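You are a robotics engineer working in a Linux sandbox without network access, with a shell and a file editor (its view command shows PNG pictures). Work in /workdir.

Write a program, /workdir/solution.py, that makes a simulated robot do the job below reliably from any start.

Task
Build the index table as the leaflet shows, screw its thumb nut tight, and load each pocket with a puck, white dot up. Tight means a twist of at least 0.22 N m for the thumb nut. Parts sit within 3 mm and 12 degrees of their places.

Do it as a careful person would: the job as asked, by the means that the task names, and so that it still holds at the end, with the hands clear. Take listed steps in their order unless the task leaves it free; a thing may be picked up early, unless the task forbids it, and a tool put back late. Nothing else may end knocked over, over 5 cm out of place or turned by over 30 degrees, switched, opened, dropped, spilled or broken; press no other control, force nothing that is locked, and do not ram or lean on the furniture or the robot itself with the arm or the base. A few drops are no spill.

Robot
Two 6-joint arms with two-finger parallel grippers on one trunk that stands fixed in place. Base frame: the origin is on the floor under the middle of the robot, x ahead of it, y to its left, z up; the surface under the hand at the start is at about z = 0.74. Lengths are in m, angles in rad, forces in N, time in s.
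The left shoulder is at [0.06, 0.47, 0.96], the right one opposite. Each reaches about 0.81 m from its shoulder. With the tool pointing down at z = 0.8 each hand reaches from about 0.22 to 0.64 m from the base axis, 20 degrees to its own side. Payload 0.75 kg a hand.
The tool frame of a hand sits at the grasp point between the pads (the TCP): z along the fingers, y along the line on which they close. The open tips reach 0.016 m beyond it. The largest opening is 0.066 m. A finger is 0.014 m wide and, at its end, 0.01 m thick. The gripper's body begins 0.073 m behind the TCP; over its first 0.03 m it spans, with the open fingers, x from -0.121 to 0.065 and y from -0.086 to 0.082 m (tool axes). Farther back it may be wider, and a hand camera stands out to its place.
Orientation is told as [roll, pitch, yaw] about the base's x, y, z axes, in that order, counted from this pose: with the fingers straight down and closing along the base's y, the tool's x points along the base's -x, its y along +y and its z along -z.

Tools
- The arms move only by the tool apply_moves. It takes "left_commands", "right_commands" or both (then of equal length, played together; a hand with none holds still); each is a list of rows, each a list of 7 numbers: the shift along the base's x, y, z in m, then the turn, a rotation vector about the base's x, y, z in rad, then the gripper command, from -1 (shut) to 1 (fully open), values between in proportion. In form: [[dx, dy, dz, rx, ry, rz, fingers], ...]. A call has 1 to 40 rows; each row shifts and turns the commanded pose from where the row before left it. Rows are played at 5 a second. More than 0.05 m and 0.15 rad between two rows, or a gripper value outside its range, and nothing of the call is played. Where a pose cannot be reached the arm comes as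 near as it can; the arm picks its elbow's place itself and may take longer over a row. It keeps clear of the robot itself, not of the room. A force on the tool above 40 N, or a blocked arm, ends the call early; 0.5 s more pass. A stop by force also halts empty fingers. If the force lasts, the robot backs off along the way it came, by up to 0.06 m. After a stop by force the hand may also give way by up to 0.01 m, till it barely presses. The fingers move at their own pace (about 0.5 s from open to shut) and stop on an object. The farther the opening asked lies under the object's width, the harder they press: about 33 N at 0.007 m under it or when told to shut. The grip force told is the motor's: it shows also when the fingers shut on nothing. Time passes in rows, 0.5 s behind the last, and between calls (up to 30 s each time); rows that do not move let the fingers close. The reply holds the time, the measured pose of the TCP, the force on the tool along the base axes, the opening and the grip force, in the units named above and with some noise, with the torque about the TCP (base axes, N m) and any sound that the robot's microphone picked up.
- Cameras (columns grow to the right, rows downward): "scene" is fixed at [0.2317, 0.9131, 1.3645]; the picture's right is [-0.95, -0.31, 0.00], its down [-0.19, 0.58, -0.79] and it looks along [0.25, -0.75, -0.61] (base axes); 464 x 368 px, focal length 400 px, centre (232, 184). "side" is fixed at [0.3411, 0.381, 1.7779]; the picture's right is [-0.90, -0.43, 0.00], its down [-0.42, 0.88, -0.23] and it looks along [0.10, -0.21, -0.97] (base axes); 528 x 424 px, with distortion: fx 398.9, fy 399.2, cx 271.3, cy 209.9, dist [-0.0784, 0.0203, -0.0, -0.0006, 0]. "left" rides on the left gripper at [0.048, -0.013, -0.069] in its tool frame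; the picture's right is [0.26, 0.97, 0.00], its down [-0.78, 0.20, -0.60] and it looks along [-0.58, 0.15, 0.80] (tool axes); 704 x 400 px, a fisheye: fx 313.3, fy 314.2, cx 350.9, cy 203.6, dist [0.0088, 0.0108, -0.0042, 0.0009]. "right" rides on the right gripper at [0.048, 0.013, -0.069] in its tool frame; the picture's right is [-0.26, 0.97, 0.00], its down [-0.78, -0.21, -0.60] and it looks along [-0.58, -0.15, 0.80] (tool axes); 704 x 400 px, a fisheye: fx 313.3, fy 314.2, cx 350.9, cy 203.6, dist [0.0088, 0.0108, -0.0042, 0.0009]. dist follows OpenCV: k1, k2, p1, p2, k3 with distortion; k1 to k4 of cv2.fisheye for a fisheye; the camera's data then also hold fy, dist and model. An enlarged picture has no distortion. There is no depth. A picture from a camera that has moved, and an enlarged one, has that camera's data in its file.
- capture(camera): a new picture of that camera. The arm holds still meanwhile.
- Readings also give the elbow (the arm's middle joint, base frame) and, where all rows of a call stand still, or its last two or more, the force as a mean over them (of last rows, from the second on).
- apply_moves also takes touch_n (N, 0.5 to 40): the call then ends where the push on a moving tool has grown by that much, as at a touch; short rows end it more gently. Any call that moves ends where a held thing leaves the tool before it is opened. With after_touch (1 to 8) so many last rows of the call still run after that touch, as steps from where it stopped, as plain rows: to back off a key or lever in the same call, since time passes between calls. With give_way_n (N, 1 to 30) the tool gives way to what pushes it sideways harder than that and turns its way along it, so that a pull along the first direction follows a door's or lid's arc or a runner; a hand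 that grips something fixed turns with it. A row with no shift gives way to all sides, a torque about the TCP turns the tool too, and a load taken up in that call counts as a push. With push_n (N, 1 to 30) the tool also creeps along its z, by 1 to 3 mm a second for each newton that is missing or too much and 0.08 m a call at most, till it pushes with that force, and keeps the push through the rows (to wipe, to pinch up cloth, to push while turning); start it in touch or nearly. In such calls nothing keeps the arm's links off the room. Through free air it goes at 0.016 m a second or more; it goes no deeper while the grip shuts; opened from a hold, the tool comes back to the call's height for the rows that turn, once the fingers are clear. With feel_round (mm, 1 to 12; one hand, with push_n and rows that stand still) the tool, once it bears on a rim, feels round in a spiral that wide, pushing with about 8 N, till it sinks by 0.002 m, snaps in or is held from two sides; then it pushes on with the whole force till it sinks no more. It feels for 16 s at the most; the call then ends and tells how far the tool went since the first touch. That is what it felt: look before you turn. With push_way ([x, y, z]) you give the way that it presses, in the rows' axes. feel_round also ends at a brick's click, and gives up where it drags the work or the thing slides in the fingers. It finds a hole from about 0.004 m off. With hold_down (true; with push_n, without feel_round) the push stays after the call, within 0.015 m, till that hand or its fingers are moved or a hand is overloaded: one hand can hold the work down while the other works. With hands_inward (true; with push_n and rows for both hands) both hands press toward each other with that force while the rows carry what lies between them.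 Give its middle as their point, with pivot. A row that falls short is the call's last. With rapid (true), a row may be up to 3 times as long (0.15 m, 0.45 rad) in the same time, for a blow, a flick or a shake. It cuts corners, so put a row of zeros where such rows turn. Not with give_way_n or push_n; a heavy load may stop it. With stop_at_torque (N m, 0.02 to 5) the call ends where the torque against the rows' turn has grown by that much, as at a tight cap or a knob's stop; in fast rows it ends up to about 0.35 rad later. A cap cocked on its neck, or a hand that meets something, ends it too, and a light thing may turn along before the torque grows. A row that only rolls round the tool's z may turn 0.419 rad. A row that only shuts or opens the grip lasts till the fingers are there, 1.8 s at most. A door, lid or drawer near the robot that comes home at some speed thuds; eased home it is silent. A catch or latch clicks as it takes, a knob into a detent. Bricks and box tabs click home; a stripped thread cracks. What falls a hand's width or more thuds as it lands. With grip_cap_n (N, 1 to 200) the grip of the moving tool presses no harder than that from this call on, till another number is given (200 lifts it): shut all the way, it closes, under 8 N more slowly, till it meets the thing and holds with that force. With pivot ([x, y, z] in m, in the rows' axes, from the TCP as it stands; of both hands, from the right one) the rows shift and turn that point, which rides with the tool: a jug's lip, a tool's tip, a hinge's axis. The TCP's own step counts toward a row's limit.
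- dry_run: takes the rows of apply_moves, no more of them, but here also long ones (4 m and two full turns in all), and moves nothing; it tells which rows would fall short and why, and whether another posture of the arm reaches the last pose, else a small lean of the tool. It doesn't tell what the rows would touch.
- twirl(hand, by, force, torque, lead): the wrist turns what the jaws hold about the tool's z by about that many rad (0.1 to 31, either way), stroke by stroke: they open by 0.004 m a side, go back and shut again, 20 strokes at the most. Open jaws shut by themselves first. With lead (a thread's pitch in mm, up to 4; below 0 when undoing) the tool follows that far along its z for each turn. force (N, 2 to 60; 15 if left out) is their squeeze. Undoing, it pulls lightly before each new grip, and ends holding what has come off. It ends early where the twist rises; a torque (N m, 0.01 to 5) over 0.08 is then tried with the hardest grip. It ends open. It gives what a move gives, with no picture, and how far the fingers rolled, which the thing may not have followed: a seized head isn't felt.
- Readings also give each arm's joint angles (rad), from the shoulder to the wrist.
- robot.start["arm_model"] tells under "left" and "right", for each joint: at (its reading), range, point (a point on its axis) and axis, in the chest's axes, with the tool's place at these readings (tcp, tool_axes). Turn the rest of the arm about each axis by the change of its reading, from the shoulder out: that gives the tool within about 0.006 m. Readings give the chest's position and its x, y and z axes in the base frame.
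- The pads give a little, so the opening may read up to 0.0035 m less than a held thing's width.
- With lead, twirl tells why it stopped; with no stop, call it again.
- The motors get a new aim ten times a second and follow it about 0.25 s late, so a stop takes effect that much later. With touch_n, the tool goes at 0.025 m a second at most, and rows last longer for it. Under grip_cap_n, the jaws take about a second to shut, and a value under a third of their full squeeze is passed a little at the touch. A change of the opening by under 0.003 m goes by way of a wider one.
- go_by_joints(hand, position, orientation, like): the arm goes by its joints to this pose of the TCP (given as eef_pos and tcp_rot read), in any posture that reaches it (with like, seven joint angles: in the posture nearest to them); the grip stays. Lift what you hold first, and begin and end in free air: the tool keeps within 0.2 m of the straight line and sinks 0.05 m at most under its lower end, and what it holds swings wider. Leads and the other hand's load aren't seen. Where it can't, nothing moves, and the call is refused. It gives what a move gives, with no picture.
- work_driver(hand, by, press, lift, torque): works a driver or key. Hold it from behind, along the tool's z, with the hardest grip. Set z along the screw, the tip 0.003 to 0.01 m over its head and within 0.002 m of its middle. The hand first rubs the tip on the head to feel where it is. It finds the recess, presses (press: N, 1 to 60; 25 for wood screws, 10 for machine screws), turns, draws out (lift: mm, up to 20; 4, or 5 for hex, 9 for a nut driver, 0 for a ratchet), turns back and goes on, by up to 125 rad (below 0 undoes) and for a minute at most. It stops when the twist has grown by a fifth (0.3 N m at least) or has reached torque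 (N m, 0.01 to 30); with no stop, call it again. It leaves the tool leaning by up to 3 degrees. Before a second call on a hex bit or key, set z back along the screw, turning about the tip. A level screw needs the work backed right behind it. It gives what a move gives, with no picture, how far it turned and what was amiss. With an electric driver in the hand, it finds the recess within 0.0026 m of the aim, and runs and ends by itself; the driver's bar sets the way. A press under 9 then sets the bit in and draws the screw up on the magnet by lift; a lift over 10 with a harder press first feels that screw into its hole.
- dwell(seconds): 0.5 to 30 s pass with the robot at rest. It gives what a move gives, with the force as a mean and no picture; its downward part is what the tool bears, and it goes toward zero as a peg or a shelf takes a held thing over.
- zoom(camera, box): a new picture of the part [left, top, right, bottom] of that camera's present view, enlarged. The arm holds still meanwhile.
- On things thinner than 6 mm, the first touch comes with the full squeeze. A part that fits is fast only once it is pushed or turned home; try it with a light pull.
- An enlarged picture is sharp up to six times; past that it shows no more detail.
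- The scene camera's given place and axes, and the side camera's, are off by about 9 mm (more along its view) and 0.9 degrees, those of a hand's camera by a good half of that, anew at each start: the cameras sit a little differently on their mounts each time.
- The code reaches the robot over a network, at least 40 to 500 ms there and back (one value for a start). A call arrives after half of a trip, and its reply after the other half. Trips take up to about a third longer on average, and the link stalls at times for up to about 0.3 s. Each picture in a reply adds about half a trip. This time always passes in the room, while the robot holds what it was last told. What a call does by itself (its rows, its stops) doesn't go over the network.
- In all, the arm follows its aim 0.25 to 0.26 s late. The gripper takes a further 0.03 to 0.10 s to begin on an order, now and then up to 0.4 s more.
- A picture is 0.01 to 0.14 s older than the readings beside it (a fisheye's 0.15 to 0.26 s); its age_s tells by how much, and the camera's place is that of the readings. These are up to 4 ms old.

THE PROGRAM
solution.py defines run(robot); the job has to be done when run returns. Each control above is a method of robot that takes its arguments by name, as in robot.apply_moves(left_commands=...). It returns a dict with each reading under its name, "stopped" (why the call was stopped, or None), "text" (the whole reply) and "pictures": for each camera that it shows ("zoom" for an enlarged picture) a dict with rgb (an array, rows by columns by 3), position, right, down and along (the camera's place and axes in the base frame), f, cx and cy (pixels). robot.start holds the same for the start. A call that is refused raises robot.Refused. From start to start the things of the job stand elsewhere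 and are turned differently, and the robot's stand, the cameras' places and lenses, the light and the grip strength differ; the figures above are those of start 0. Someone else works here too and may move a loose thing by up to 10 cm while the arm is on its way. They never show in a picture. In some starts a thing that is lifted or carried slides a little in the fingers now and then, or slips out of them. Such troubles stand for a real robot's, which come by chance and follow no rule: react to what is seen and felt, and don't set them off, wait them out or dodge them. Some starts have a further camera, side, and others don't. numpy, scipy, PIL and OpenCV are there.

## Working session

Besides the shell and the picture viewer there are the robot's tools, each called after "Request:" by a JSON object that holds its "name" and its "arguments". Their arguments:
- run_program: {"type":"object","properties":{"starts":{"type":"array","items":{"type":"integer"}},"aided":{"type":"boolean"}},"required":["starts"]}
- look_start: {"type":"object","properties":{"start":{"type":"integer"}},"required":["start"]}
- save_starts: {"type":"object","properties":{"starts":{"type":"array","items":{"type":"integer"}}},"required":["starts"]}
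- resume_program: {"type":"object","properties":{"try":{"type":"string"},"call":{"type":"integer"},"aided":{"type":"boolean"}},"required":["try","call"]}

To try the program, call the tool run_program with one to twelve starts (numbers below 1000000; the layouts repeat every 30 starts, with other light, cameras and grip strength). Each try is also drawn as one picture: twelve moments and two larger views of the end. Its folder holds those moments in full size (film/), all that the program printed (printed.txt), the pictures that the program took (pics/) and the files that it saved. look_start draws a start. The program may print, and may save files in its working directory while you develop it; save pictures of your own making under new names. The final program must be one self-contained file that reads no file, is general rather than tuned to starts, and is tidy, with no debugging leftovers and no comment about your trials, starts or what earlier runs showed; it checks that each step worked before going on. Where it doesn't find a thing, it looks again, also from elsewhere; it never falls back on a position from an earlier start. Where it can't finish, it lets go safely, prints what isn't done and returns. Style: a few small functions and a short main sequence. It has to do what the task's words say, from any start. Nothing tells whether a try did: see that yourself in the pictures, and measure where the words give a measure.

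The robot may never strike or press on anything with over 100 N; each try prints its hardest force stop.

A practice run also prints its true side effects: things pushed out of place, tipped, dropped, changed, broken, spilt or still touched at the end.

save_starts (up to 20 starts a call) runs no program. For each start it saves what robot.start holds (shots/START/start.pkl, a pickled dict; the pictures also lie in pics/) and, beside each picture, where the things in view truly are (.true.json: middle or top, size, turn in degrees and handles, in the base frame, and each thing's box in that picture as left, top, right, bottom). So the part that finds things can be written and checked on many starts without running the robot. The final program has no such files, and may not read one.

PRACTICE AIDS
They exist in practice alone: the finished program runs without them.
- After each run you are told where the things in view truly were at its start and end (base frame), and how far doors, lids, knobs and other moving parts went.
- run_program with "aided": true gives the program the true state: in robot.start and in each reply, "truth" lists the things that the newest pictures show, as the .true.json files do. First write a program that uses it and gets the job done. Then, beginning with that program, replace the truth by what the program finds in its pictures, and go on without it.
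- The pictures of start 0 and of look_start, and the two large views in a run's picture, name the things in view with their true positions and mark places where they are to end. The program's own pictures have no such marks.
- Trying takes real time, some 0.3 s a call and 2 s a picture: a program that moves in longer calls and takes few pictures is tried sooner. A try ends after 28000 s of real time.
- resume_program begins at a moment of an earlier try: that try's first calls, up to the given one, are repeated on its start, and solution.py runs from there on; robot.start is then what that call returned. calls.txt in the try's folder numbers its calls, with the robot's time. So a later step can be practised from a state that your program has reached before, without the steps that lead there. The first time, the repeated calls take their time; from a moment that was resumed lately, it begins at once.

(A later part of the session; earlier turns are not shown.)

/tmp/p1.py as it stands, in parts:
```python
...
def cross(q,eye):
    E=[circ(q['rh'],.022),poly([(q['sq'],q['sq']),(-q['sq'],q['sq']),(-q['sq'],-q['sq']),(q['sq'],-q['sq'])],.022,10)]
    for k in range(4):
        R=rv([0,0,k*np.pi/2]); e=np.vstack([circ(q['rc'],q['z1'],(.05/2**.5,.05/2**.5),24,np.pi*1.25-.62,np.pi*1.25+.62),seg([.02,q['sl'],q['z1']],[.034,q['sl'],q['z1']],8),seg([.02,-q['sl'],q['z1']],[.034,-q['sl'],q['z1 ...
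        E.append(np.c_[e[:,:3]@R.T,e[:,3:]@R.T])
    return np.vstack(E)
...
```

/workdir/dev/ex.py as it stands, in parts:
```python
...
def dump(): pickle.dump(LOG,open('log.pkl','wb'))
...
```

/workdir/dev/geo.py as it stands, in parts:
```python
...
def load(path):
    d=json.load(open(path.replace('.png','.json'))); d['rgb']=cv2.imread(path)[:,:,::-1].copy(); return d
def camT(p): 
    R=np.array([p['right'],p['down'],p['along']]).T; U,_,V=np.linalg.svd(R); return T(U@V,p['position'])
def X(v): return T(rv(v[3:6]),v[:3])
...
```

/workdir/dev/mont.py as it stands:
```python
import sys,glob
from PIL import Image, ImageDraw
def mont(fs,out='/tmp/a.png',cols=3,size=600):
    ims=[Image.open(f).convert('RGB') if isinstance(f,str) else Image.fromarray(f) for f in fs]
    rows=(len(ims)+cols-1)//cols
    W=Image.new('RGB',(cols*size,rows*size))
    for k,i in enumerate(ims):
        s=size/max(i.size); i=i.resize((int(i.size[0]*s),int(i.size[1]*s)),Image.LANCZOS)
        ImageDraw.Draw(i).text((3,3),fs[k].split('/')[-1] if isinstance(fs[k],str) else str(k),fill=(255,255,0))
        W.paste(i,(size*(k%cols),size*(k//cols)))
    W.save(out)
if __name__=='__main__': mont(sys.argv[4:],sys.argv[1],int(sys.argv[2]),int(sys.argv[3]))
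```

```bash
mkdir -p /workdir/src; cd /workdir/src; cat > a_math.py <<'E'
"""Builds the index table, tightens its thumb nut and loads its four pockets.

Each arm first calibrates itself and its hand camera on the table's base. Parts are found by colour,
measured by fitting their edges in enlarged pictures, and measured again in the hand and in place.
"""
import itertools

import cv2
import numpy as np
from scipy.optimize import least_squares
from scipy.spatial.transform import Rotation

TABLE = 0.74
UP = np.array([0.0, 0.0, 1.0])
TURN = 2 * np.pi


class Trouble(Exception):
    """A step that did not work."""


# ---------------------------------------------------------------- poses

def rotation(vector):
    return cv2.Rodrigues(np.array(vector, float))[0]


def rotvec(matrix):
    return Rotation.from_matrix(matrix[:3, :3]).as_rotvec()


def pose(position=(0, 0, 0), matrix=np.eye(3)):
    result = np.eye(4)
    result[:3, :3], result[:3, 3] = matrix[:3, :3], position
    return result


def spin(angle):
    return pose(matrix=rotation([0, 0, angle]))


def pitch(angle):
    return pose(matrix=rotation([0, angle, 0]))


def upright(x, y, z, yaw=0.0):
    return pose((x, y, z), spin(yaw))


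def raised(frame, height):
    return pose(height * UP) @ frame


def nudged(frame, step):
    """The frame shifted by step[:3] and turned about its own origin by step[3:]."""
    return pose(frame[:3, 3] + step[:3], rotation(step[3:]) @ frame[:3, :3])


def difference(frame, other):
    """The step that nudges other onto frame."""
    return np.r_[frame[:3, 3] - other[:3, 3], rotvec(frame[:3, :3] @ other[:3, :3].T)]


def inverse(frame):
    return pose(-frame[:3, 3] @ frame[:3, :3], frame[:3, :3].T)


def apply(frame, points):
    return np.asarray(points, float) @ frame[:3, :3].T + frame[:3, 3]


def length(vector):
    return np.linalg.norm(vector, axis=-1)


def unit(vector):
    return vector / (length(vector)[..., None] + 1e-12)


def wrap(angle, period=TURN):
    return (angle + period / 2) % period - period / 2


def yaw_of(frame):
    """The turn about the vertical that is left when the frame's tilt is taken out."""
    return np.arctan2(frame[1, 0] - frame[0, 1], frame[0, 0] + frame[1, 1])


def tilt_of(frame):
    return np.arccos(np.clip(frame[2, 2], -1, 1))


def apart(frame, other):
    return length(frame[:2, 3] - other[:2, 3])


def facing(azimuth, lean):
    """Tool orientation: fingers down, leaning toward the azimuth, closing on a level line."""
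    return spin(azimuth) @ pitch(np.pi - lean)


# ---------------------------------------------------------------- kinematics

ELBOW, FOREARM, HAND = np.array([0.05955, 0, 0.3]), 0.3, 0.1997
UPPER_ARM, CROOK = length(ELBOW), np.arctan2(ELBOW[0], ELBOW[2])
LOWEST = np.array([-2.9, -1.7, 0.1, -2.9, 0.15, -2.95])
HIGHEST = np.array([2.9, 1.2, 3.0, 2.9, 2.15, 2.95])


def links(shoulder, q):
    """The frames of the six joints and of the tool."""
    steps = [pose(shoulder, spin(q[0])), pitch(q[1]), pose(ELBOW, pitch(q[2])),
             pose(FOREARM * UP, spin(q[3])), pitch(q[4]), spin(q[5]), pose(HAND * UP)]
    return list(itertools.accumulate(steps, np.matmul))


def forward(shoulder, q):
    return links(shoulder, q)[-1]


def jacobian(shoulder, q, point):
    frames = links(shoulder, q)[:6]
    axes = np.array([frame[:3, k] for frame, k in zip(frames, (2, 1, 1, 2, 1, 2))])
    return np.vstack([np.cross(axes, [point - frame[:3, 3] for frame in frames]).T, axes.T])


def wrist_of(tool):
    return tool[:3, 3] - HAND * tool[:3, 2]


def backward(shoulder, tool):
    """Joint angles for a tool pose, elbow up; the arm is stretched where the pose is too far."""
    x, y, z = wrist_of(tool) - shoulder
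    reach = np.hypot(x, y)
    cosine = (reach ** 2 + z ** 2 - UPPER_ARM ** 2 - FOREARM ** 2) / (2 * UPPER_ARM * FOREARM)
    bend = np.arccos(np.clip(cosine, -1, 1))
    waist = np.arctan2(y, x)
    upper = np.arctan2(reach, z) - np.arctan2(FOREARM * np.sin(bend), UPPER_ARM + FOREARM * np.cos(bend))
    w = (spin(waist) @ pitch(upper + bend))[:3, :3].T @ tool[:3, :3]
    return np.array([waist, upper - CROOK, bend + CROOK, np.arctan2(w[1, 2], w[0, 2]),
                     np.arccos(np.clip(w[2, 2], -1, 1)), np.arctan2(w[2, 1], -w[2, 0])])

E
cat > b_shapes.py <<'E'

# ---------------------------------------------------------------- shapes
# An edge is a row of nine numbers: a point, its tangent, and a direction from which it can be seen.

TOP, OUTSIDE, INSIDE, BEVEL = (0, 1), (1, 0), (-1, 0), (1, 1)


def curve(points, z, seen=TOP):
    """Edges along a level line of points that runs anticlockwise round the material."""
    points = np.asarray(points, float)
    middle, along = (points[1:] + points[:-1]) / 2, unit(np.diff(points, axis=0))
    one = np.ones(len(middle))
    return np.c_[middle, z * one, along, 0 * one, seen[0] * along[:, 1], -seen[0] * along[:, 0], seen[1] * one]


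def arc(radius, centre=(0, 0), start=0.0, end=TURN, count=48):
    angles = np.linspace(start, end, count + 1)
    return np.add(centre, radius * np.c_[np.cos(angles), np.sin(angles)])


def ring(radius, z, seen=TOP, centre=(0, 0), count=48):
    return curve(arc(radius, centre, count=count), z, seen)


def path(corners, step=0.002):
    corners = np.array(corners, float)
    sides = [np.linspace(a, b, int(length(b - a) / step) + 1, endpoint=False) for a, b in zip(corners, corners[1:])]
    return np.vstack(sides + [corners[-1]])


def box(x0, x1, y0, y1, z, seen=TOP, step=0.002):
    return curve(path([(x0, y0), (x1, y0), (x1, y1), (x0, y1), (x0, y0)], step), z, seen)


def riser(x, y, z0, z1, seen=UP, step=0.002):
    heights = np.arange(z0 + step / 2, z1, step)
    return np.array([[x, y, z, 0, 0, 1, *seen] for z in heights]).reshape(-1, 9)


def placed(frame, edges):
    return np.c_[apply(frame, edges[:, :3]), edges[:, 3:6] @ frame[:3, :3].T, edges[:, 6:] @ frame[:3, :3].T]


def fourfold(*edges):
    return np.vstack([placed(spin(k * TURN / 4), np.vstack(edges)) for k in range(4)])


class Shape:
    """Fixed edges, and upright cylinders (x, y, radius, bottom, top) that add outlines and hide edges."""

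    def __init__(self, edges, cylinders=()):
        self.edges, self.cylinders = np.vstack(edges), cylinders

    def seen_from(self, eye):
        edges = [self.edges]
        for x, y, radius, bottom, top in self.cylinders:
            away = eye[:2] - (x, y)
            half = np.arccos(min(radius / length(away), 1))
            for angle in np.arctan2(away[1], away[0]) + np.array([-half, half]) if half else ():
                edges.append(riser(x + radius * np.cos(angle), y + radius * np.sin(angle), bottom, top))
        edges = np.vstack(edges)
        sight = eye - edges[:, :3]
        seen = (unit(sight) * edges[:, 6:]).sum(1) > 0.05
        for x, y, radius, bottom, top in self.cylinders:
            offset = edges[:, :2] - (x, y)
            nearest = -(offset * sight[:, :2]).sum(1) / (length(sight[:, :2]) ** 2 + 1e-12)
            enters, leaves = (np.maximum(z - edges[:, 2], 0) / np.maximum(sight[:, 2], 1e-6) for z in (bottom, top))
            nearest = np.clip(nearest, enters, leaves)
            seen &= (leaves < 1e-4) | (length(offset + nearest[:, None] * sight[:, :2]) > radius - 3e-4)
        return edges[seen]

E
cat > c_vision.py <<'E'

# ---------------------------------------------------------------- pictures

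FINGER = np.array([(-0.0018, 0, 0.0151), (0.008, 0, 0.0151), (-0.0018, 0.002, 0.0151), (0.008, 0.002, 0.0151),
                   (-0.027, 0.007, -0.055), (0.022, 0.007, -0.055), (-0.027, 0.032, -0.055), (0.022, 0.032, -0.055)])


class View:
    """A picture from a hand's camera, with the arm's joint angles and opening at that moment."""

    def __init__(self, arm, picture):
        self.arm, self.gap, self.rgb = arm, arm.gap, picture['rgb']
        self.focus = np.array([picture['f'], picture.get('fy', picture['f'])])
        self.centre = np.array([picture['cx'], picture['cy']])
        self.fisheye = picture['dist'] if picture.get('model') == 'fisheye' else None
        axes = Rotation.from_matrix(np.c_[picture['right'], picture['down'], picture['along']]).as_matrix()
        self.joints = backward(arm.shoulder, pose(picture['position'], axes) @ inverse(arm.given_mount))
        smooth = cv2.GaussianBlur(self.rgb.astype(np.float32), (0, 0), 1.1)
        total = smooth.sum(2, keepdims=True) + 45
        self.features = np.concatenate([np.log(total), 1.5 * smooth / total], 2)
        self.free = self.beside_fingers()

    def tool(self):
        return forward(self.arm.shoulder, self.joints + self.arm.offsets)

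    def camera(self):
        return self.tool() @ self.arm.mount

    def project(self, points):
        """Pixels of points that are given in the camera's frame."""
        if self.fisheye is None:
            return points[..., :2] / np.maximum(points[..., 2:], 1e-3) * self.focus + self.centre
        angle = np.arctan2(length(points[..., :2]), points[..., 2])
        angle = angle * np.polyval([*self.fisheye[::-1], 1], np.minimum(angle, 1.5) ** 2)
        return unit(points[..., :2]) * angle[..., None] * self.focus + self.centre

    def beside_fingers(self, margin=0.0006):
        free = np.ones(self.rgb.shape[:2], np.uint8)
        corners = np.vstack([FINGER + margin * np.array(s) for s in itertools.product((-1, 1), repeat=3)])
        for side in (-1, 1):
            points = apply(inverse(self.arm.mount), (corners + [0, self.gap / 2, 0]) * [1, side, 1])
            pixels = self.project(np.linspace(points, points.mean(0), 2)[0])
            cv2.fillConvexPoly(free, cv2.convexHull(np.clip(pixels, -3e4, 3e4).astype(np.int32)), 0)
        return free

    def sample(self, image, pixels):
        pixels = np.atleast_2d(np.clip(pixels, -9, 9999)).astype(np.float32)
        return cv2.remap(image, pixels[..., 0], pixels[..., 1], cv2.INTER_LINEAR)

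    def outline(self, shape, frame, masked=True):
        """Where the shape's edges lie in the picture: points (camera frame), pixels and normals."""
        edges = placed(frame, shape.seen_from(inverse(frame)[:3, 3]))
        pixels = self.project(edges[:, :3])
        normals = unit(self.project(edges[:, :3] + 1e-5 * edges[:, 3:6]) - pixels)[:, ::-1] * [1, -1]
        keep = ((pixels > 4) & (pixels < np.array(self.free.shape[::-1]) - 5)).all(1)
        if masked and keep.any():
            keep &= self.sample(self.free, pixels[None])[0] > 0
        return edges[keep, :3], pixels[keep], normals[keep]

    def edge_offsets(self, pixels, normals, reach):
        """Edges along each normal: their distances, and strengths from 0 to 1."""
        steps = np.arange(-reach - 2, reach + 2.5)
        along = normals[:, None, ::-1] * [1, -1]
        line = pixels[:, None] + steps[None, :, None] * normals[:, None]
        profile = sum(self.sample(self.features, line + k * along) for k in (-3, -1.5, 0, 1.5, 3)) / 5
        slope = length(profile[:, 2:] - profile[:, :-2]) / 2
        before, here, after = slope[:, :-2], slope[:, 1:-1], slope[:, 2:]
        peak = (here >= before) & (here > after)
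        shift = np.where(peak, 0.5 * (before - after) / np.minimum(before - 2 * here + after, -1e-9), 0)
        return steps[2:-2] + shift, peak * here ** 2 / (here ** 2 + 0.012 ** 2)

    def directions(self, shrink):
        """A small picture of edge directions, as doubled angles."""
        small = cv2.resize(self.features, None, fx=1 / shrink, fy=1 / shrink, interpolation=cv2.INTER_AREA)
        field = ((cv2.Sobel(small, -1, 1, 0) + 1j * cv2.Sobel(small, -1, 0, 1)) ** 2).sum(2) / 64
        field *= cv2.resize(cv2.erode(self.free, np.ones((9, 9))), field.shape[::-1]) / (abs(field) + 0.03 ** 2)
        return cv2.GaussianBlur(np.dstack([field.real, field.imag]).astype(np.float32), (0, 0), 0.8)


def slide(view, shape, frames, reach, shrink=4):
    """Slides each frame (camera frame) across the picture to where its edges fit best; the best first."""
    margin = int(reach * view.focus[0] / length(frames[0][:3, 3]) / shrink) + 1
    field = view.directions(shrink)
    padded = cv2.copyMakeBorder(field, margin, margin, margin, margin, cv2.BORDER_CONSTANT)
    results = []
    for frame in frames:
        _, pixels, normals = view.outline(shape, frame, masked=False)
        if len(pixels) < 10:
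            continue
        template = np.zeros_like(field)
        columns, rows = np.minimum((pixels / shrink).astype(int), np.array(field.shape[1::-1]) - 1).T
        np.add.at(template, (rows, columns), np.c_[normals[:, 0] ** 2 - normals[:, 1] ** 2, 2 * normals.prod(1)])
        _, score, _, best = cv2.minMaxLoc(cv2.matchTemplate(padded, template, cv2.TM_CCORR))
        middle = np.median(pixels, 0) - view.centre
        old, new = (unit(np.r_[p / view.focus, 1]) for p in (middle, middle + shrink * (np.array(best) - margin)))
        results.append((score / len(pixels), pose(matrix=rotation(np.cross(old, new))) @ frame))
    return [frame for _, frame in sorted(results, key=lambda result: -result[0])]


def edge_pull(view, camera, shape, frame, width, masked=True):
    """How the picture's edges pull on the frame: weighted normal equations, and each edge's match."""
    points, pixels, normals = view.outline(shape, inverse(camera) @ frame, masked)
    if len(points) < 8:
        return np.zeros((6, 6)), np.zeros(6), np.zeros(8)
    offsets, strengths = view.edge_offsets(pixels, normals, int(3 * width) + 1)
    likely = strengths * np.exp(-0.5 * (offsets / width) ** 2)
    total = likely.sum(1)
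    target = (likely * offsets).sum(1) / (total + 1e-9)
    weight = total / (total + 0.3) / (1 + width) ** 2 * min(1, 100 / len(points))
    push = normals * view.focus / points[:, 2:]
    push = np.c_[push, -(push * points[:, :2]).sum(1) / points[:, 2]] @ camera[:3, :3].T
    slopes = np.c_[push, np.cross(apply(camera, points) - frame[:3, 3], push)]
    return slopes.T @ (slopes * weight[:, None]), slopes.T @ (weight * target), likely.max(1)


def refine(sights, shape, frame, prior, spread, widths=(6, 4, 3, 2, 1.5), masked=True):
    """Fits a frame to the edges in (view, camera pose) pairs; returns it, its match and its information."""
    stiffness = np.diag(1 / np.square(spread))
    for width in np.repeat(widths, 3):
        pulls = [edge_pull(view, camera, shape, frame, width, masked) for view, camera in sights]
        information = sum(pull[0] for pull in pulls)
        force = sum(pull[1] for pull in pulls) + stiffness @ difference(prior, frame)
        frame = nudged(frame, np.linalg.solve(information + stiffness, force))
    return frame, np.concatenate([pull[2] for pull in pulls]).mean(), information

E
cat > /workdir/dev/off.py <<'E'
"""offline helpers on top of the sources"""
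import sys, glob, pickle, os, time
sys.path.insert(0,'/workdir/dev')
for f in sorted(glob.glob('/workdir/src/[a-z]_*.py')): exec(compile(open(f).read(),f,'exec'))
from mont import mont
np.set_printoptions(precision=4,suppress=True,linewidth=170)
def overlay(view,shape,frame_cam,im=None,col=(255,255,0),masked=True):
    im=view.rgb.copy() if im is None else im
    _,px,n=view.outline(shape,frame_cam,masked)
    for u in px: cv2.circle(im,tuple((u*16).astype(int)),24,col,-1,cv2.LINE_AA,4)
    return im
E
cat > /tmp/t1.py <<'E'
exec(open('/workdir/dev/off.py').read())
class A:
    def __init__(s,side):
        g=1 if side=='left' else -1
        s.shoulder=np.array([.06,.47*g,.96]); s.offsets=np.zeros(6); s.gap=.066
        s.given_mount=pose([.0477,-.0122*g,-.0698],Rotation.from_matrix([[.2562*g,-.7765,-.5755],[.9666,.206*g,.1525*g],[-.001,-.5955,.8034]]).as_matrix()); s.mount=s.given_mount.copy()
L=[e for e in pickle.load(open('/workdir/runs/006_start0/log.pkl','rb')) if e['kind']=='pic']
arms={k:A(k) for k in('left','right')}
D={'left':[],'right':[]}
for e in L:
    a=arms[e['side']]; a.gap=e['gap']; p=e['pic']
    cam=pose(p['position'],Rotation.from_matrix(np.c_[p['right'],p['down'],p['along']]).as_matrix())
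    D[e['side']].append(inverse(pose(e['p'],e['R']))@cam)
for k in D:
    print(k,np.mean([d[:3,3] for d in D[k]],0)*1e3,np.std([d[:3,3] for d in D[k]],0)*1e3,Rotation.from_matrix([d[:3,:3] for d in D[k]]).mean().as_rotvec(),rotvec(arms[k].given_mount))
ims=[]
for i in (0,13,45,54,56,58):
    e=L[i]; a=arms[e['side']]; a.gap=e['gap']; v=View(a,e['pic']); im=v.rgb.copy(); im[v.free==0]+=np.uint8([60,0,0]); ims.append(im)
    print(v.joints,e['q'])
mont(ims,'/tmp/a.png',3,400)
E
python3 /tmp/t1.py
```

```text
left [ 47.2862 -11.9555 -69.8995] [0.4604 0.3105 0.2257] [-0.5422 -0.4174  1.2645] [-0.5428 -0.4171  1.2644]
right [ 47.5197  12.4137 -69.8023] [0.7458 0.2296 0.6892] [-0.4491 -0.5822  1.7602] [-0.4476 -0.5807  1.76  ]
[-0.435   0.6516  1.2304  0.0014  1.2831  0.0166] [ 0.436  0.649  0.     1.234 -0.002  1.283 -0.016]
[-0.2721  0.4029  1.4649 -0.2343  1.1216  0.9156] [ 0.272  0.403  0.     1.466  0.232  1.121 -0.915]
[ 0.8704  0.9432  0.8859 -0.0511  0.6686  0.0776] [ 0.871  0.944  0.     0.883 -0.052  0.672  0.077]
[-0.2893 -0.3309  2.131   0.0021  1.3543 -0.2858] [ 0.291 -0.333  0.     2.133 -0.002  1.354  0.286]
[-0.2892 -0.3307  2.1302  0.0013  1.3556 -0.2863] [ 0.29  -0.333  0.     2.133  0.     1.356  0.286]
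[-0.2902 -0.3311  2.1302  0.0004  1.357  -0.2876] [ 0.29  -0.333  0.     2.133  0.     1.358  0.286]
```

View /tmp/a.png

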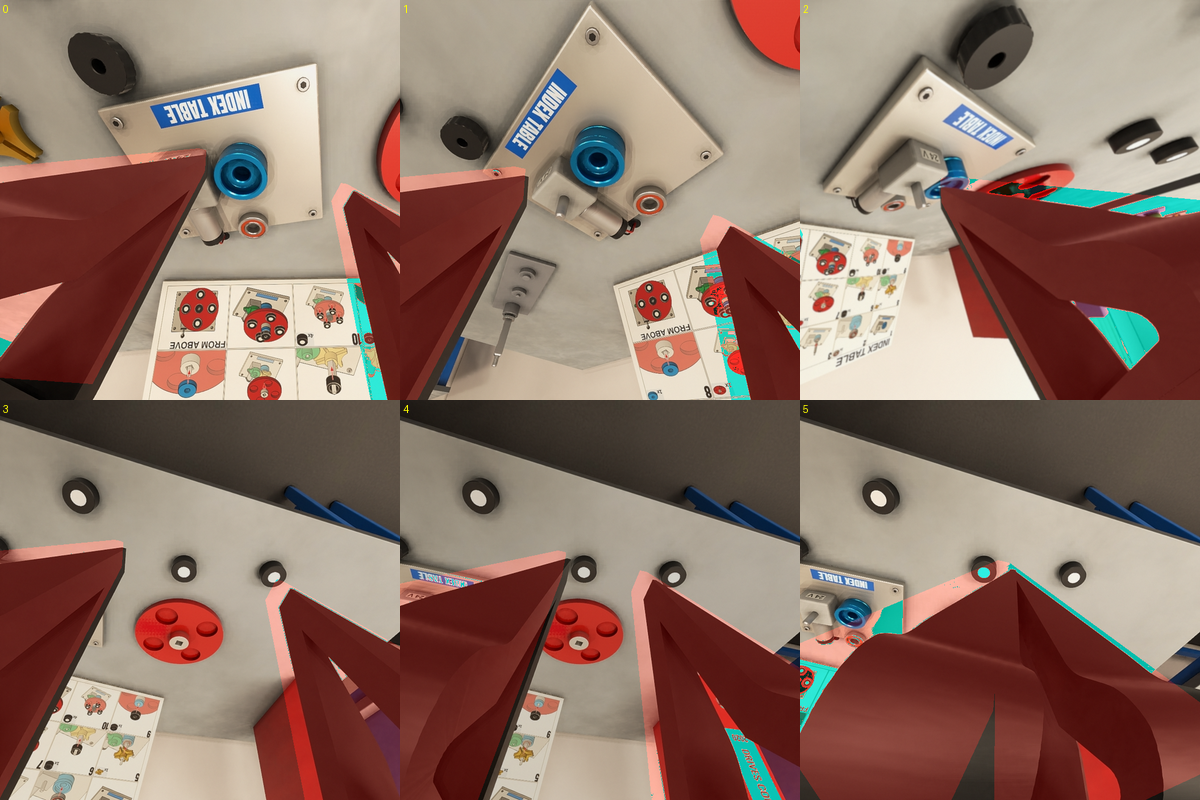

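```bash
cd /workdir/src; cat > d_models.py <<'E'

# ---------------------------------------------------------------- the things of the job

SCREWS = [(x, y) for x in (-0.063, 0.093) for y in (-0.058, 0.073)]
BASE = Shape([box(-0.03, 0.06, -0.065, -0.047, 0.012, step=0.003), box(-0.075, 0.105, -0.07, 0.085, 0.0115, step=0.008),
              ring(0.0185, 0.0362), *[ring(0.00215, 0.0147, centre=screw, count=12) for screw in SCREWS]],
             [(0, 0, 0.0234, 0.012, 0.035)])


def finger_shape(gap):
    lines = [((-0.0018, 0, 0.0151), (0.008, 0, 0.0151)), ((-0.0018, 0, 0.0151), (-0.0145, 0.0035, -0.02)),
             ((0.008, 0.002, 0.0151), (0.0121, 0.0107, -0.005))]
    edges = []
    for line, side in itertools.product(lines, (-1, 1)):
        a, b = np.add(line, [0, gap / 2, 0]) * [1, side, 1]
        edges += [[*point, *unit(b - a), 0, 0, -1] for point in np.linspace(a, b, 22)[1:-1]]
    return Shape(edges)

E
cat > g_calib.py <<'E'

# ---------------------------------------------------------------- calibration

def best_fit(view, shape, guesses, reach, spread, tries=4, masked=True):
    """The best fit (frame in the camera's frame, match, information) from several guesses."""
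    fits = [refine([(view, np.eye(4))], shape, frame, frame, spread, masked=masked)
            for frame in slide(view, shape, guesses, reach)[:tries]]
    return max(fits, key=lambda fit: fit[1], default=(guesses[0], 0, np.zeros((6, 6))))


def whitener(information, floor):
    return np.linalg.cholesky(np.linalg.inv(np.linalg.inv(information + np.eye(6)) + np.diag(np.square(floor)))).T


def see_fingers(view):
    """The tool's frame as the camera sees it, from the edges of the open fingers."""
    given = inverse(view.arm.given_mount)
    guesses = [pose(given[:3, 3] * scale, given) for scale in np.arange(0.88, 1.13, 0.02)]
    shape, spread = finger_shape(view.gap), [0.01] * 3 + [0.006] * 3
    fits = [refine([(view, np.eye(4))], shape, frame, pose(frame[:3, 3], given), spread, (10, 6, 4, 3, 2, 1.5), False)
            for frame in slide(view, shape, guesses, 0.014)[:6]]
    return max(fits, key=lambda fit: fit[1])


def see_base(view, base, reach):
    """The base's frame as the camera sees it, if it is within reach of where it is thought to be."""
    guess = inverse(view.camera()) @ base
    spans = np.linspace(-1, 1, 5) * min(reach / 0.03, 1)
    guesses = [pose(guess[:3, 3] * (1 + 0.08 * a), guess @ spin(0.1 * b)) for a in spans for b in spans]
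    return best_fit(view, BASE, guesses, reach, [0.02] * 3 + [0.06] * 3)


def adjust(arms, base, sightings):
    """Fits joint offsets, camera mounts and the base's place to (view, frame, information, is_base) sightings."""
    weights = [whitener(information, [2e-4, 2e-4, 4e-4] + [1e-3 if is_base else 0.02] * 3)
               for _, _, information, is_base in sightings]
    spread = np.tile([0.02] * 3 + [0.04] * 3 + [0.005] * 3 + [0.007] * 3, len(arms))

    def errors(x):
        for arm, part in zip(arms, x[3:].reshape(-1, 12)):
            arm.offsets, arm.mount = part[:6], nudged(arm.given_mount, part[6:])
        place = upright(x[0], x[1], TABLE, x[2])
        seen = [inverse(view.camera()) @ place if is_base else inverse(view.arm.mount) for view, _, _, is_base in sightings]
        return np.concatenate([x[3:] / spread] + [weight @ difference(frame, sighting[1])
                                                  for weight, frame, sighting in zip(weights, seen, sightings)])

    start = np.concatenate([base[:2, 3], [yaw_of(base)]]
                           + [np.r_[arm.offsets, difference(arm.mount, arm.given_mount)] for arm in arms])
    x = least_squares(errors, start, loss='soft_l1', f_scale=2.5, x_scale=1e-3, max_nfev=25).x
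    misfits = length(errors(x)[len(spread):].reshape(-1, 6))
    return upright(x[0], x[1], TABLE, x[2]), misfits

E
cat > /workdir/dev/old.py <<'E'
exec(open('/workdir/dev/off.py').read())
class A:
    def __init__(s,side):
        g=1 if side=='left' else -1; s.side=side
        s.shoulder=np.array([.06,.47*g,.96]); s.offsets=np.zeros(6); s.gap=.066
        s.given_mount=pose([.0477,-.0122*g,-.0698],Rotation.from_matrix([[.2562*g,-.7765,-.5755],[.9666,.206*g,.1525*g],[-.001,-.5955,.8034]]).as_matrix()); s.mount=s.given_mount.copy()
arms={k:A(k) for k in('left','right')}
def views(run):
    out=[]
    for e in pickle.load(open(f'/workdir/runs/{run}/log.pkl','rb')):
        if e['kind']=='pic':
            a=arms[e['side']]; a.gap=e['gap']; v=View(a,e['pic']); v.tag=e['tag']; out.append(v)
    return out
E
cat > /tmp/t2.py <<'E'
exec(open('/workdir/dev/old.py').read())
V=views(sys.argv[1]); S=[]; ims=[]
for i in (54,59):
    t=time.time(); f,m,H=see_fingers(V[i]); print(m,difference(inverse(f),V[i].arm.given_mount),time.time()-t); S.append((V[i],f,H,False)); V[i].arm.mount=inverse(f)
    ims.append(overlay(V[i],finger_shape(V[i].gap),f,masked=False))
base=upright(.56,.21,TABLE,-np.pi/2)
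for i,v in enumerate(V[:54]):
    v.free=v.beside_fingers()
    n=sum(s[0].arm is v.arm for s in S)
    t=time.time(); f,m,H=see_base(v,base,.04 if n<4 else .012); d=difference(f,inverse(v.camera())@base)
    if m>.4: S.append((v,f,H,True))
    if n<5 or i%10==9 or i==53: base,mis=adjust(list(arms.values()),base,S)
    print(i,round(m,2),d*1e3,round(time.time()-t,1))
    if i in(0,1,40,45): ims.append(overlay(v,BASE,f))
print(mis.round(1)); print(base[:3,3],yaw_of(base))
for a in arms.values(): print(a.offsets*1e3,difference(a.mount,a.given_mount)*1e3)
pickle.dump((base,{k:(a.offsets,a.mount) for k,a in arms.items()},{V.index(s[0]):s[1] for s in S}),open('/tmp/cal_%s.pkl'%sys.argv[1],'wb'))
mont(ims,'/tmp/a.png',3,500)
E
python3 /tmp/t2.py 006_start0
```

```text
0.99214960882307 [-0.0012 -0.0032  0.0061  0.0005 -0.0002 -0.0023] 0.4813375473022461
0.9583113741790572 [ 0.0032  0.0012 -0.0007  0.0013  0.0014 -0.0006] 0.40917301177978516
0 0.86 [  5.2812 -10.7366  -5.8638  49.7149 -25.8551   0.3526] 0.9
1 0.81 [-0.4861 -2.2158 -1.0116  7.5002  7.0691  9.1314] 0.8
2 0.86 [-0.409   1.2814  0.2476  1.9776  0.7715  2.6663] 0.8
3 0.89 [-0.3019 -0.5145  0.5786 -8.0579 -3.5609 -3.4803] 0.8
4 0.88 [ 0.3553  0.5263 -0.8577  5.7799 -0.0962  1.4058] 0.5
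5 0.84 [-0.1224  0.8358 -0.6993  4.4879 -2.5065  0.1167] 0.5
6 0.89 [-0.0414  0.4766  0.5912 -4.6179 -5.2725  1.1836] 0.5
7 0.9 [ 0.3421 -0.3978  0.5688  0.8388 -5.3096 -2.1732] 0.5
8 0.85 [ 0.0766  0.5066 -0.9826  4.3365 -0.6574 -0.5733] 0.6
9 0.91 [-0.4905 -2.4035  0.0813 -1.3546 -1.5575 -3.4157] 1.1
10 0.72 [ 0.2362 -0.0392 -0.9878 -3.1101  4.35   -1.8717] 0.5
11 0.87 [ 0.7158 -0.0613  0.4214 -6.3641  2.3006  1.4966] 0.5
12 0.87 [ 0.448  -0.2987  0.6475 -5.8202  3.1673  1.9585] 0.5
13 0.84 [ 0.5852 -0.1385 -0.6287  3.601   4.7436  1.8417] 0.5
14 0.74 [ 0.6315 -0.5099 -1.3398 10.0805  4.7172  0.065 ] 0.5
15 0.9 [ 0.2894  0.0625  0.5607 -3.4495 -4.0943 -2.5055] 0.5
16 0.73 [ 0.2374  0.0353 -0.7976 10.6701  8.7472  2.3473] 0.5
17 0.88 [ 0.7129 -0.0663  0.1756 -2.3372 -1.2503 -0.2313] 0.5
18 0.88 [ 0.2803  0.1138  0.5448 -7.4498 -1.1616 -1.3127] 0.5
19 0.87 [ 0.2463  0.469  -0.1465  2.4988 -1.342  -0.7069] 1.8
20 0.84 [-0.308  -0.1276  0.4144 -4.0498  1.118   1.2756] 0.5
21 0.86 [-0.0268  0.228   0.0022 -1.8749  2.5285  2.7481] 0.5
22 0.85 [ 0.031   0.3402 -1.1479  6.713   3.1341 -0.9347] 0.5
23 0.83 [ 0.0767 -0.1801  0.3562 -5.636  -2.9004 -3.2743] 0.5
24 0.87 [ 0.2156 -0.3487  0.6547 -5.7287  0.2887  0.559 ] 0.6
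25 0.86 [ 0.1857 -0.1474 -0.6792  3.5682 -1.3343 -0.3604] 0.5
26 0.82 [ 0.2102  0.489  -0.8683  3.0376  6.1984  1.5259] 0.5
27 0.91 [-0.1246 -0.1749  0.5005  1.1528 -3.5899 -1.7031] 0.5
28 0.9 [ 0.0008 -0.3564 -0.6184  6.0503  1.9689  3.4103] 0.6
29 0.86 [ 0.2354 -0.1157  0.0803 -0.6431 -4.408  -0.1723] 2.1
30 0.87 [ 0.1251 -0.341   0.547  -4.8133 -5.0019 -1.5065] 0.5
31 0.87 [ 0.0144  0.1791  0.1161 -4.6249  0.5493 -0.2784] 0.6
32 0.88 [ 0.0839 -0.133   0.1465  3.1249 -2.0621 -1.1089] 0.5
33 0.88 [-0.1498 -0.1852  0.595  -1.3158 -3.7971 -1.814 ] 0.4
34 0.88 [-0.3627 -0.4655 -0.584   2.412   2.0231  2.9484] 0.4
35 0.86 [-0.5815 -0.6803 -0.4405  4.8453 -2.2304  1.3218] 0.4
36 0.87 [-0.1915  0.2254  0.712  -4.8091 -2.2521 -4.1646] 0.5
37 0.87 [ 0.276  -0.2423  0.1377  3.6479 -1.3993 -0.9603] 0.5
38 0.87 [ 0.0187  0.0372 -0.0418  6.7415 -0.1688  0.2395] 0.5
39 0.85 [ 0.0102  0.4718 -0.0319  0.7273  2.1787  1.8496] 2.3
40 0.71 [ 18.5776 -15.9762  -4.0064  21.5726  46.7092  15.5474] 6.6
41 0.73 [ -2.1205   7.6529  -5.2264  -7.6778 -14.0672  -5.4076] 6.4
42 0.74 [-1.0946 -0.901  -2.3433  0.4455 -3.9552 -8.9023] 4.6
43 0.72 [-2.2859  0.5587 -4.1084  7.9065 -7.2196 -4.4704] 3.8
44 0.77 [ 0.3046  0.9535 -1.2416  3.8971 -1.6626 -0.3735] 0.5
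45 0.75 [ 0.0622 -1.1747 -0.7332 14.3853  0.6672  7.241 ] 0.4
46 0.81 [-1.5392 -0.2657 -1.9045  7.2028 -2.2148 -0.1251] 0.4
47 0.76 [-0.1849 -0.2556  0.9613  3.1956 -0.9145 -0.95  ] 0.5
48 0.71 [ 0.1359  0.3156 -2.9987  7.7687 -3.6253 -2.4876] 0.5
49 0.76 [ 0.0404  0.0686 -0.6668  4.4991  0.5723 -0.3569] 2.5
50 0.72 [ 0.01    0.8299 -2.0941  7.111  -4.8101 -1.6698] 0.5
51 0.71 [-0.33    1.0301 -1.6222  6.4248 -3.8695  0.5934] 0.5
52 0.31 [  7.252    1.3586 -22.3808  45.3365  15.3279  31.5101] 0.5
53 0.39 [ 19.6349 -21.5181  12.7678  68.7263  57.8535 -19.6709] 3.1
[1.3 0.6 1.2 1.6 0.8 1.5 1.5 1.9 2.3 1.4 1.  7.4 2.  1.3 0.9 0.8 1.4 1.1 1.8 2.  1.  1.6 1.2 0.6 1.5 1.2 1.2 0.8 1.7 0.8 1.5 1.2 1.3 0.8 0.6 0.7 1.5 1.7 1.7 1.1 1.3 1.2
 5.  1.1 1.7 2.3 1.6 3.9 1.9 1.7 1.9 0.7 1.7 1.5]
[0.5647 0.2165 0.74  ] -1.571888936825221
[ -7.3682   0.2032   1.3131  25.5481 -47.0874 -29.6949] [-0.8592 -3.4479  5.9444 -4.4618  0.6549 -0.5906]
[  1.4221   7.8437  -9.7656  -5.4958 -41.452   27.5601] [ 3.058   1.6327 -0.6434  5.6464  4.4461  0.8144]
```

View /tmp/a.png

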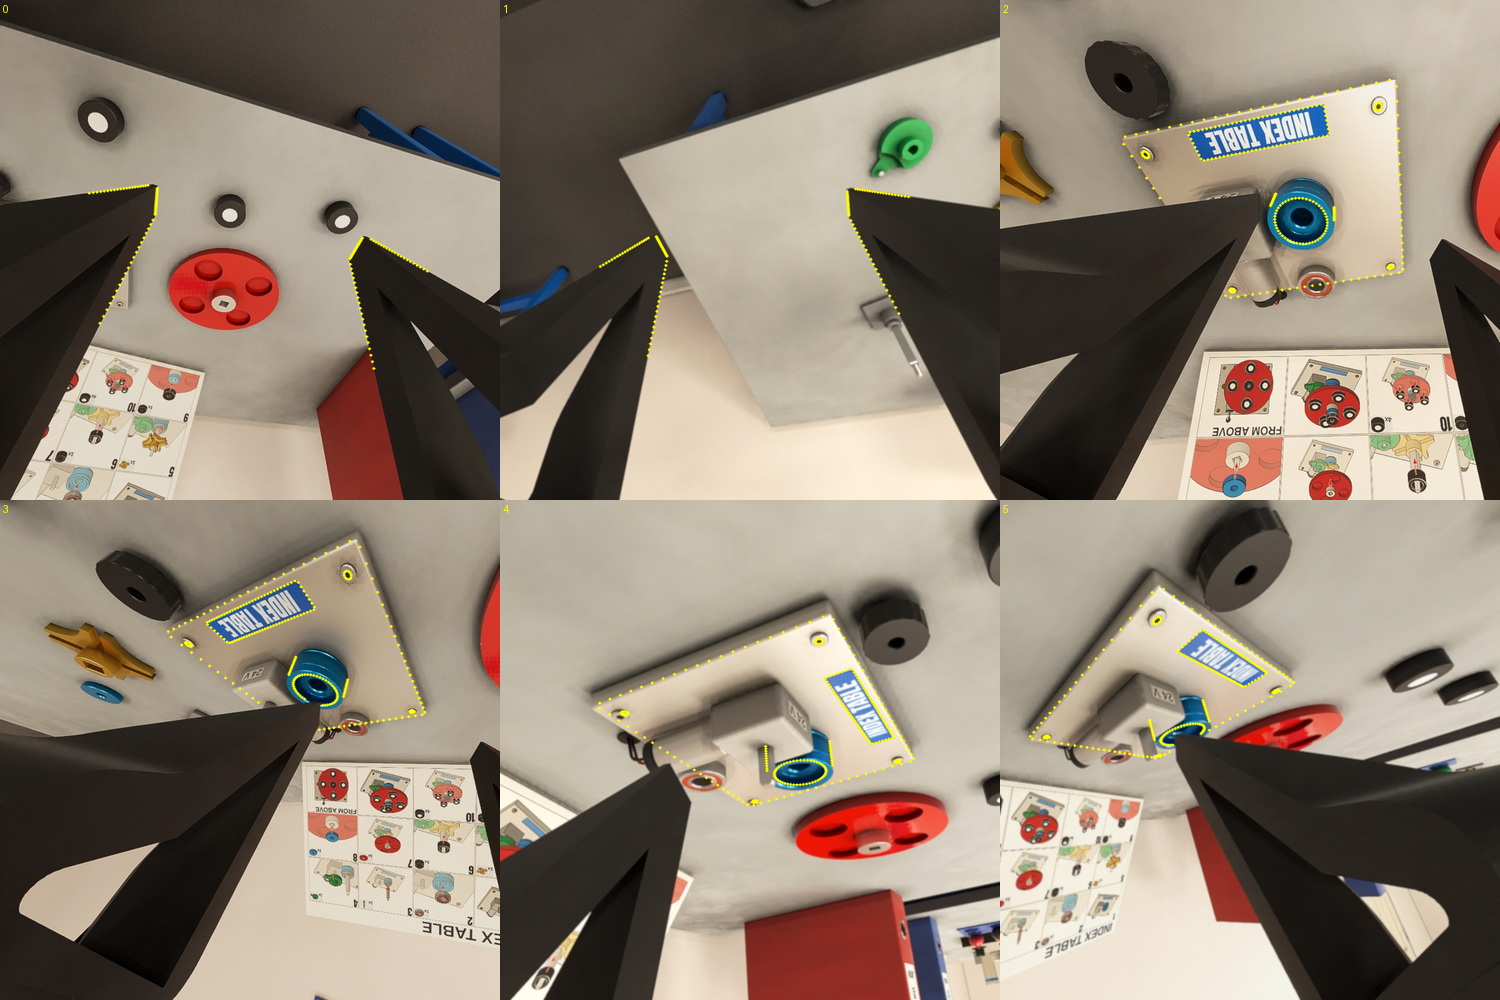

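```bash
cd /workdir; cat > dev/tomo.py <<'E'
def tomo(pairs,centre,rs,zs,seen=TOP,n=48):
    """pairs: (view, part frame in camera). edge evidence for rings"""
    out=np.zeros((len(zs),len(rs))); cnt=np.zeros_like(out)
    a=np.linspace(0,TURN,n,endpoint=False); c,s=np.cos(a),np.sin(a)
    for v,f in pairs:
        eye=inverse(f)[:3,3]
        P=np.stack(np.broadcast_arrays(centre[0]+rs[None,:,None]*c,centre[1]+rs[None,:,None]*s,zs[:,None,None]+0*c),-1)
        Tn=np.stack([-s,c,0*c],-1); px=v.project(apply(f,P)); nn=unit(v.project(apply(f,P+1e-5*Tn))-px)[...,::-1]*[1,-1]
        sh=px.shape[:-1]; px=px.reshape(len(zs),-1,2); nn=nn.reshape(px.shape)
        g=length(v.sample(v.features,px+.7*nn)-v.sample(v.features,px-.7*nn)).reshape(sh)/1.4
        ok=(v.sample(v.free,px).reshape(sh)>0)&((unit(eye-P)*np.stack([seen[0]*c,seen[0]*s,seen[1]+0*c],-1)).sum(-1)>.05)
        out+=(np.log1p(g/.008)*ok).sum(2); cnt+=ok.sum(2)
    return out/np.maximum(cnt,1)
def show(E,rs,zs,size=(600,600)):
    from scipy.ndimage import maximum_filter
    im=cv2.applyColorMap(cv2.resize(((E-E.min())/np.ptp(E)*255).astype(np.uint8)[::-1],size,interpolation=cv2.INTER_CUBIC),cv2.COLORMAP_TURBO)[:,:,::-1].copy()
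    pk=np.argwhere((E==maximum_filter(E,7))); pk=sorted(pk,key=lambda p:-E[tuple(p)])[:9]
    for j,i in pk:
        cv2.putText(im,'%.1f,%.1f'%(rs[i]*1e3,zs[j]*1e3),(min(int(i/len(rs)*size[0]),size[0]-90),max(12,int((1-j/len(zs))*size[1]))),0,.5,(255,255,255),1)
    print([(round(float(rs[i])*1e3,2),round(float(zs[j])*1e3,2),round(float(E[j,i]),2)) for j,i in pk])
    return im
E
cat > /tmp/t3.py <<'E'
exec(open('/workdir/dev/old.py').read()); exec(open('/workdir/dev/tomo.py').read())
base,cal,fr=pickle.load(open('/tmp/cal_006_start0.pkl','rb'))
for k,a in arms.items(): a.offsets,a.mount=cal[k]
V=views('006_start0')
FINE=Shape([box(-0.03, 0.06, -0.065, -0.047, 0.012, step=0.003),*[ring(0.00215, 0.0147, centre=screw, count=16) for screw in SCREWS],ring(.0185,.0362)])
S=[]
for i in (54,59): f,m,H=see_fingers(V[i]); S.append((V[i],f,H,False))
for i in range(52):
    g=inverse(V[i].camera())@base
    f,m,H=refine([(V[i],np.eye(4))],FINE,g,g,[.02]*3+[.06]*3,(3,2,1.5,1)); S.append((V[i],f,H,True))
base,mis=adjust(list(arms.values()),base,S); print(mis.round(1)); print(base[:3,3],yaw_of(base))
D=np.array([difference(s[1],inverse(s[0].camera())@base) for s in S[2:]])*1e3; print(D[:40].std(0),D[40:].std(0))
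for a in arms.values(): print(a.offsets*1e3,difference(a.mount,a.given_mount)*1e3)
pickle.dump((base,{k:(a.offsets,a.mount) for k,a in arms.items()},None),open('/tmp/cal2.pkl','wb'))
P=[(v,inverse(v.camera())@base) for v in V[:40]]
W=views('005_start0')
for v in W[:6]:
    f,m,H=see_base(v,base,.005); f2,m,H=refine([(v,np.eye(4))],FINE,f,f,[.02]*3+[.06]*3,(3,2,1.5,1)); print(m,difference(f2,inverse(v.camera())@base)*1e3)
ims=[]
rs=np.arange(.003,.027,1e-4); zs=np.arange(.02,.04,1e-4); ims.append(show(tomo(P[::2],(0,0),rs,zs),rs,zs))
rs=np.arange(.001,.007,5e-5); zs=np.arange(.011,.018,5e-5); ims.append(show(sum(tomo(P[::2],c,rs,zs) for c in SCREWS),rs,zs))
rs=np.arange(.002,.012,1e-4); zs=np.arange(.036,.07,1e-4); ims.append(show(tomo(P,(.05,0),rs,zs),rs,zs))
mont(ims,'/tmp/a.png',3,500)
E
python3 /tmp/t3.py
```

```text
[49.2 10.8  3.1  3.   2.6  4.1  3.1  2.8  3.5  3.8  2.3  4.8  6.8  3.3  3.   3.1  5.2  3.   4.4  4.5  2.9  3.4  2.9  1.   2.9  4.8  3.4  2.2  4.6  2.8  3.7  2.4  3.2
  3.7  2.7  2.7  3.5  3.5  5.   2.4  2.4  2.4  6.2  2.7  4.3  4.4  5.2  2.1  4.   4.6  3.6  3.4  4.9  3.6]
[0.5672 0.2217 0.74  ] -1.5620245029544833
[ 0.4883  0.7332  1.2218 10.8321  8.3214  7.5937] [0.966  0.9798 2.5116 8.1126 3.5512 4.844 ]
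[  2.1534  -7.6842   8.8628  26.6645 -51.5415 -28.0459] [ 1.5537 -4.1549  7.8298 -7.4451 -8.997  -3.3438]
[  6.5805   4.0504  -9.9676  -7.4719 -45.8508  21.0685] [ 1.4669 -2.2318  3.0234  3.9333  8.1162  1.1708]
0.7708791174525119 [ 0.3238 -0.288   0.7685 10.1259 -4.7247 -4.3244]
0.8645782896954586 [ 1.4025  3.4325 -5.4819 -7.7933 16.4276 10.6978]
0.8214928492170218 [ 0.1827  0.3241 -1.4354  6.4822  0.0711 -3.8503]
0.7638184941886339 [ -0.6993  -0.2991   8.7246 -33.6153 -20.793   -5.8044]
0.8725836456009715 [ 0.4881  0.1589 -0.8151 12.776  11.706   7.5332]
0.9564511454154847 [  0.1324   2.47    -4.7295 -23.4802   1.0129  -7.4601]
[(7.6, 29.0, 3.46), (18.1, 36.2, 3.14), (23.8, 36.7, 2.85), (3.0, 37.1, 2.42), (13.5, 32.1, 2.28), (15.5, 29.9, 2.24), (12.4, 33.9, 2.23), (15.6, 28.6, 2.21), (4.6, 39.4, 2.21)]
[(1.8, 16.65, 10.69), (1.85, 17.15, 10.61), (2.0, 14.85, 10.57), (3.05, 12.95, 9.07), (1.05, 12.45, 8.98), (1.0, 11.6, 8.84), (1.45, 11.0, 8.62), (1.85, 11.0, 8.58), (2.1, 11.35, 8.55)]
[(4.8, 40.5, 2.05), (2.2, 61.3, 1.92), (2.1, 36.9, 1.8), (4.8, 64.6, 1.57), (3.2, 65.8, 1.52), (6.0, 47.9, 1.42), (5.6, 54.0, 1.26), (5.6, 54.6, 1.26), (5.3, 55.1, 1.26)]
```

View /tmp/a.png

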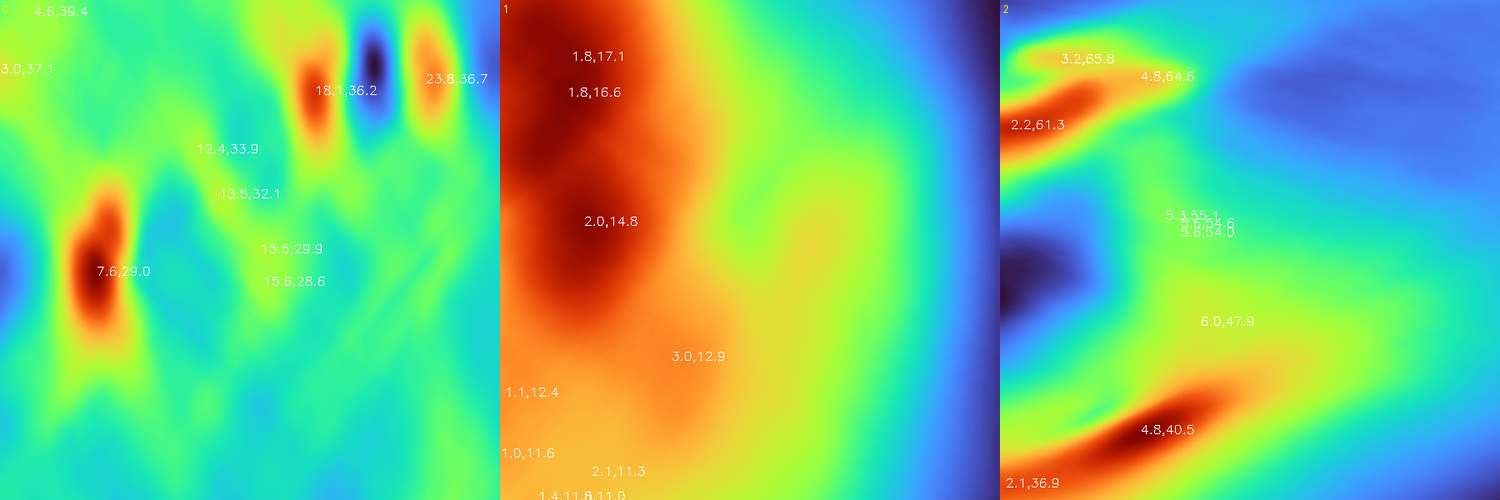

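```bash
cd /workdir; python3 - <<'E'
import re
s=open('src/c_vision.py').read()
s=s.replace("def __init__(self, arm, picture):","def __init__(self, arm, picture, with_fingers=False):")
s=s.replace("self.free = self.beside_fingers()","self.free = np.ones(total.shape[:2], np.uint8) if with_fingers else self.beside_fingers()")
s=s.replace("pixels = self.project(np.linspace(points, points.mean(0), 2)[0])","pixels = self.project(points)")
s=s.replace("for k in (-3, -1.5, 0, 1.5, 3)) / 5","for k in TAN) / len(TAN)")
s=s.replace("peak * here ** 2 / (here ** 2 + 0.012 ** 2)","peak * here ** 2 / (here ** 2 + G0 ** 2)")
s=s.replace("class View:","TAN=(-1.5,0,1.5);G0=.03;OUT=.3;POW=1\nclass View:")
s=s.replace("target = (likely * offsets).sum(1) / (total + 1e-9)","target = (likely**POW * offsets).sum(1) / ((likely**POW).sum(1) + 1e-30)").replace("total + 0.3","total + OUT")
open('src/c_vision.py','w').write(s)
E
cat > /tmp/t3.py <<'E'
exec(open('/workdir/dev/old.py').read()); exec(open('/workdir/dev/tomo.py').read())
base0,cal,fr=pickle.load(open('/tmp/cal_006_start0.pkl','rb'))
for k,a in arms.items(): a.offsets,a.mount=cal[k]
V=views('006_start0')[:60]
LAB=box(-0.03, 0.06, -0.065, -0.047, 0.012, step=0.003); SC=[ring(0.00215, 0.0147, centre=screw, count=16) for screw in SCREWS]
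S0=[]
for i in (54,59): V[i].free[:]=1; f,m,H=see_fingers(V[i]); S0.append((V[i],f,H,False))
G=[inverse(v.camera())@base0 for v in V[:40]]
for name,TAN,G0,OUT,POW,sh in [('a',(-1.5,0,1.5),.012,.3,1,[LAB,*SC,ring(.0185,.0362)]),('b',(0,),.012,.3,1,[LAB,*SC,ring(.0185,.0362)]),('c',(0,),.06,.1,1,[LAB,*SC,ring(.0185,.0362)]),('d',(0,),.06,.1,6,[LAB,*SC,ring(.0185,.0362)]),('e',(0,),.06,.1,6,[LAB,*SC]),('f',(-1.5,0,1.5),.06,.1,6,[LAB,*SC]),('g',(0,),.06,.1,6,[LAB,*SC,ring(.0076,.029,count=24)])]:
    S=list(S0[:1]); FINE=Shape(sh)
    for v,g in zip(V,G):
        f,m,H=refine([(v,np.eye(4))],FINE,g,g,[.02]*3+[.06]*3,(3,2,1.5,1)); S.append((v,f,H,True))
    base,mis=adjust([arms['left']],base0,S)
    D=np.array([difference(s[1],inverse(s[0].camera())@base) for s in S[1:]])*1e3; a=arms['left']
    print(name,np.median(mis).round(1),mis[0].round(1),(np.median(abs(D),0)*1.48).round(2),(a.offsets*1e3).round(1),(difference(a.mount,a.given_mount)*1e3).round(1))
E
python3 /tmp/t3.py
```

```text
a 3.1 9.1 [ 0.49  0.87  1.42 15.7  12.64  9.57] [  0.   -7.2   8.7  26.3 -52.5 -32.2] [ 0.9 -4.5  7.7 -8.4 -7.1 -1.1]
b 3.1 8.9 [ 0.47  0.87  1.72 18.03 12.79  9.61] [  0.   -7.    8.6  26.5 -52.4 -32.3] [ 0.8 -4.4  7.7 -8.1 -6.8 -1. ]
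c 3.2 10.5 [ 0.43  0.75  1.26 16.51 12.67  8.76] [  0.   -8.2   9.5  26.1 -52.  -32. ] [ 1.2 -4.6  8.  -8.9 -7.9 -1.1]
d 1.6 1.0 [0.2  0.39 0.59 7.63 3.8  3.25] [ -0.    1.9   0.3  25.2 -46.2 -30.2] [-1.1 -3.2  5.9 -3.3  1.2 -0.4]
e 1.1 1.5 [0.15 0.25 0.29 2.45 0.98 1.46] [ -0.    3.8  -1.7  25.  -44.9 -30.7] [-1.  -3.1  6.1 -2.4  0.5 -0.4]
f 1.0 1.5 [0.16 0.26 0.28 2.33 1.01 1.36] [ -0.    3.8  -1.7  25.1 -44.9 -30.7] [-0.9 -3.   6.1 -2.4  0.4 -0.4]
g 1.2 1.2 [0.21 0.28 0.4  6.49 3.04 2.23] [ -0.    2.8  -0.7  25.2 -45.3 -30.5] [-1.2 -3.   6.  -2.7  1.7 -0.4]
```

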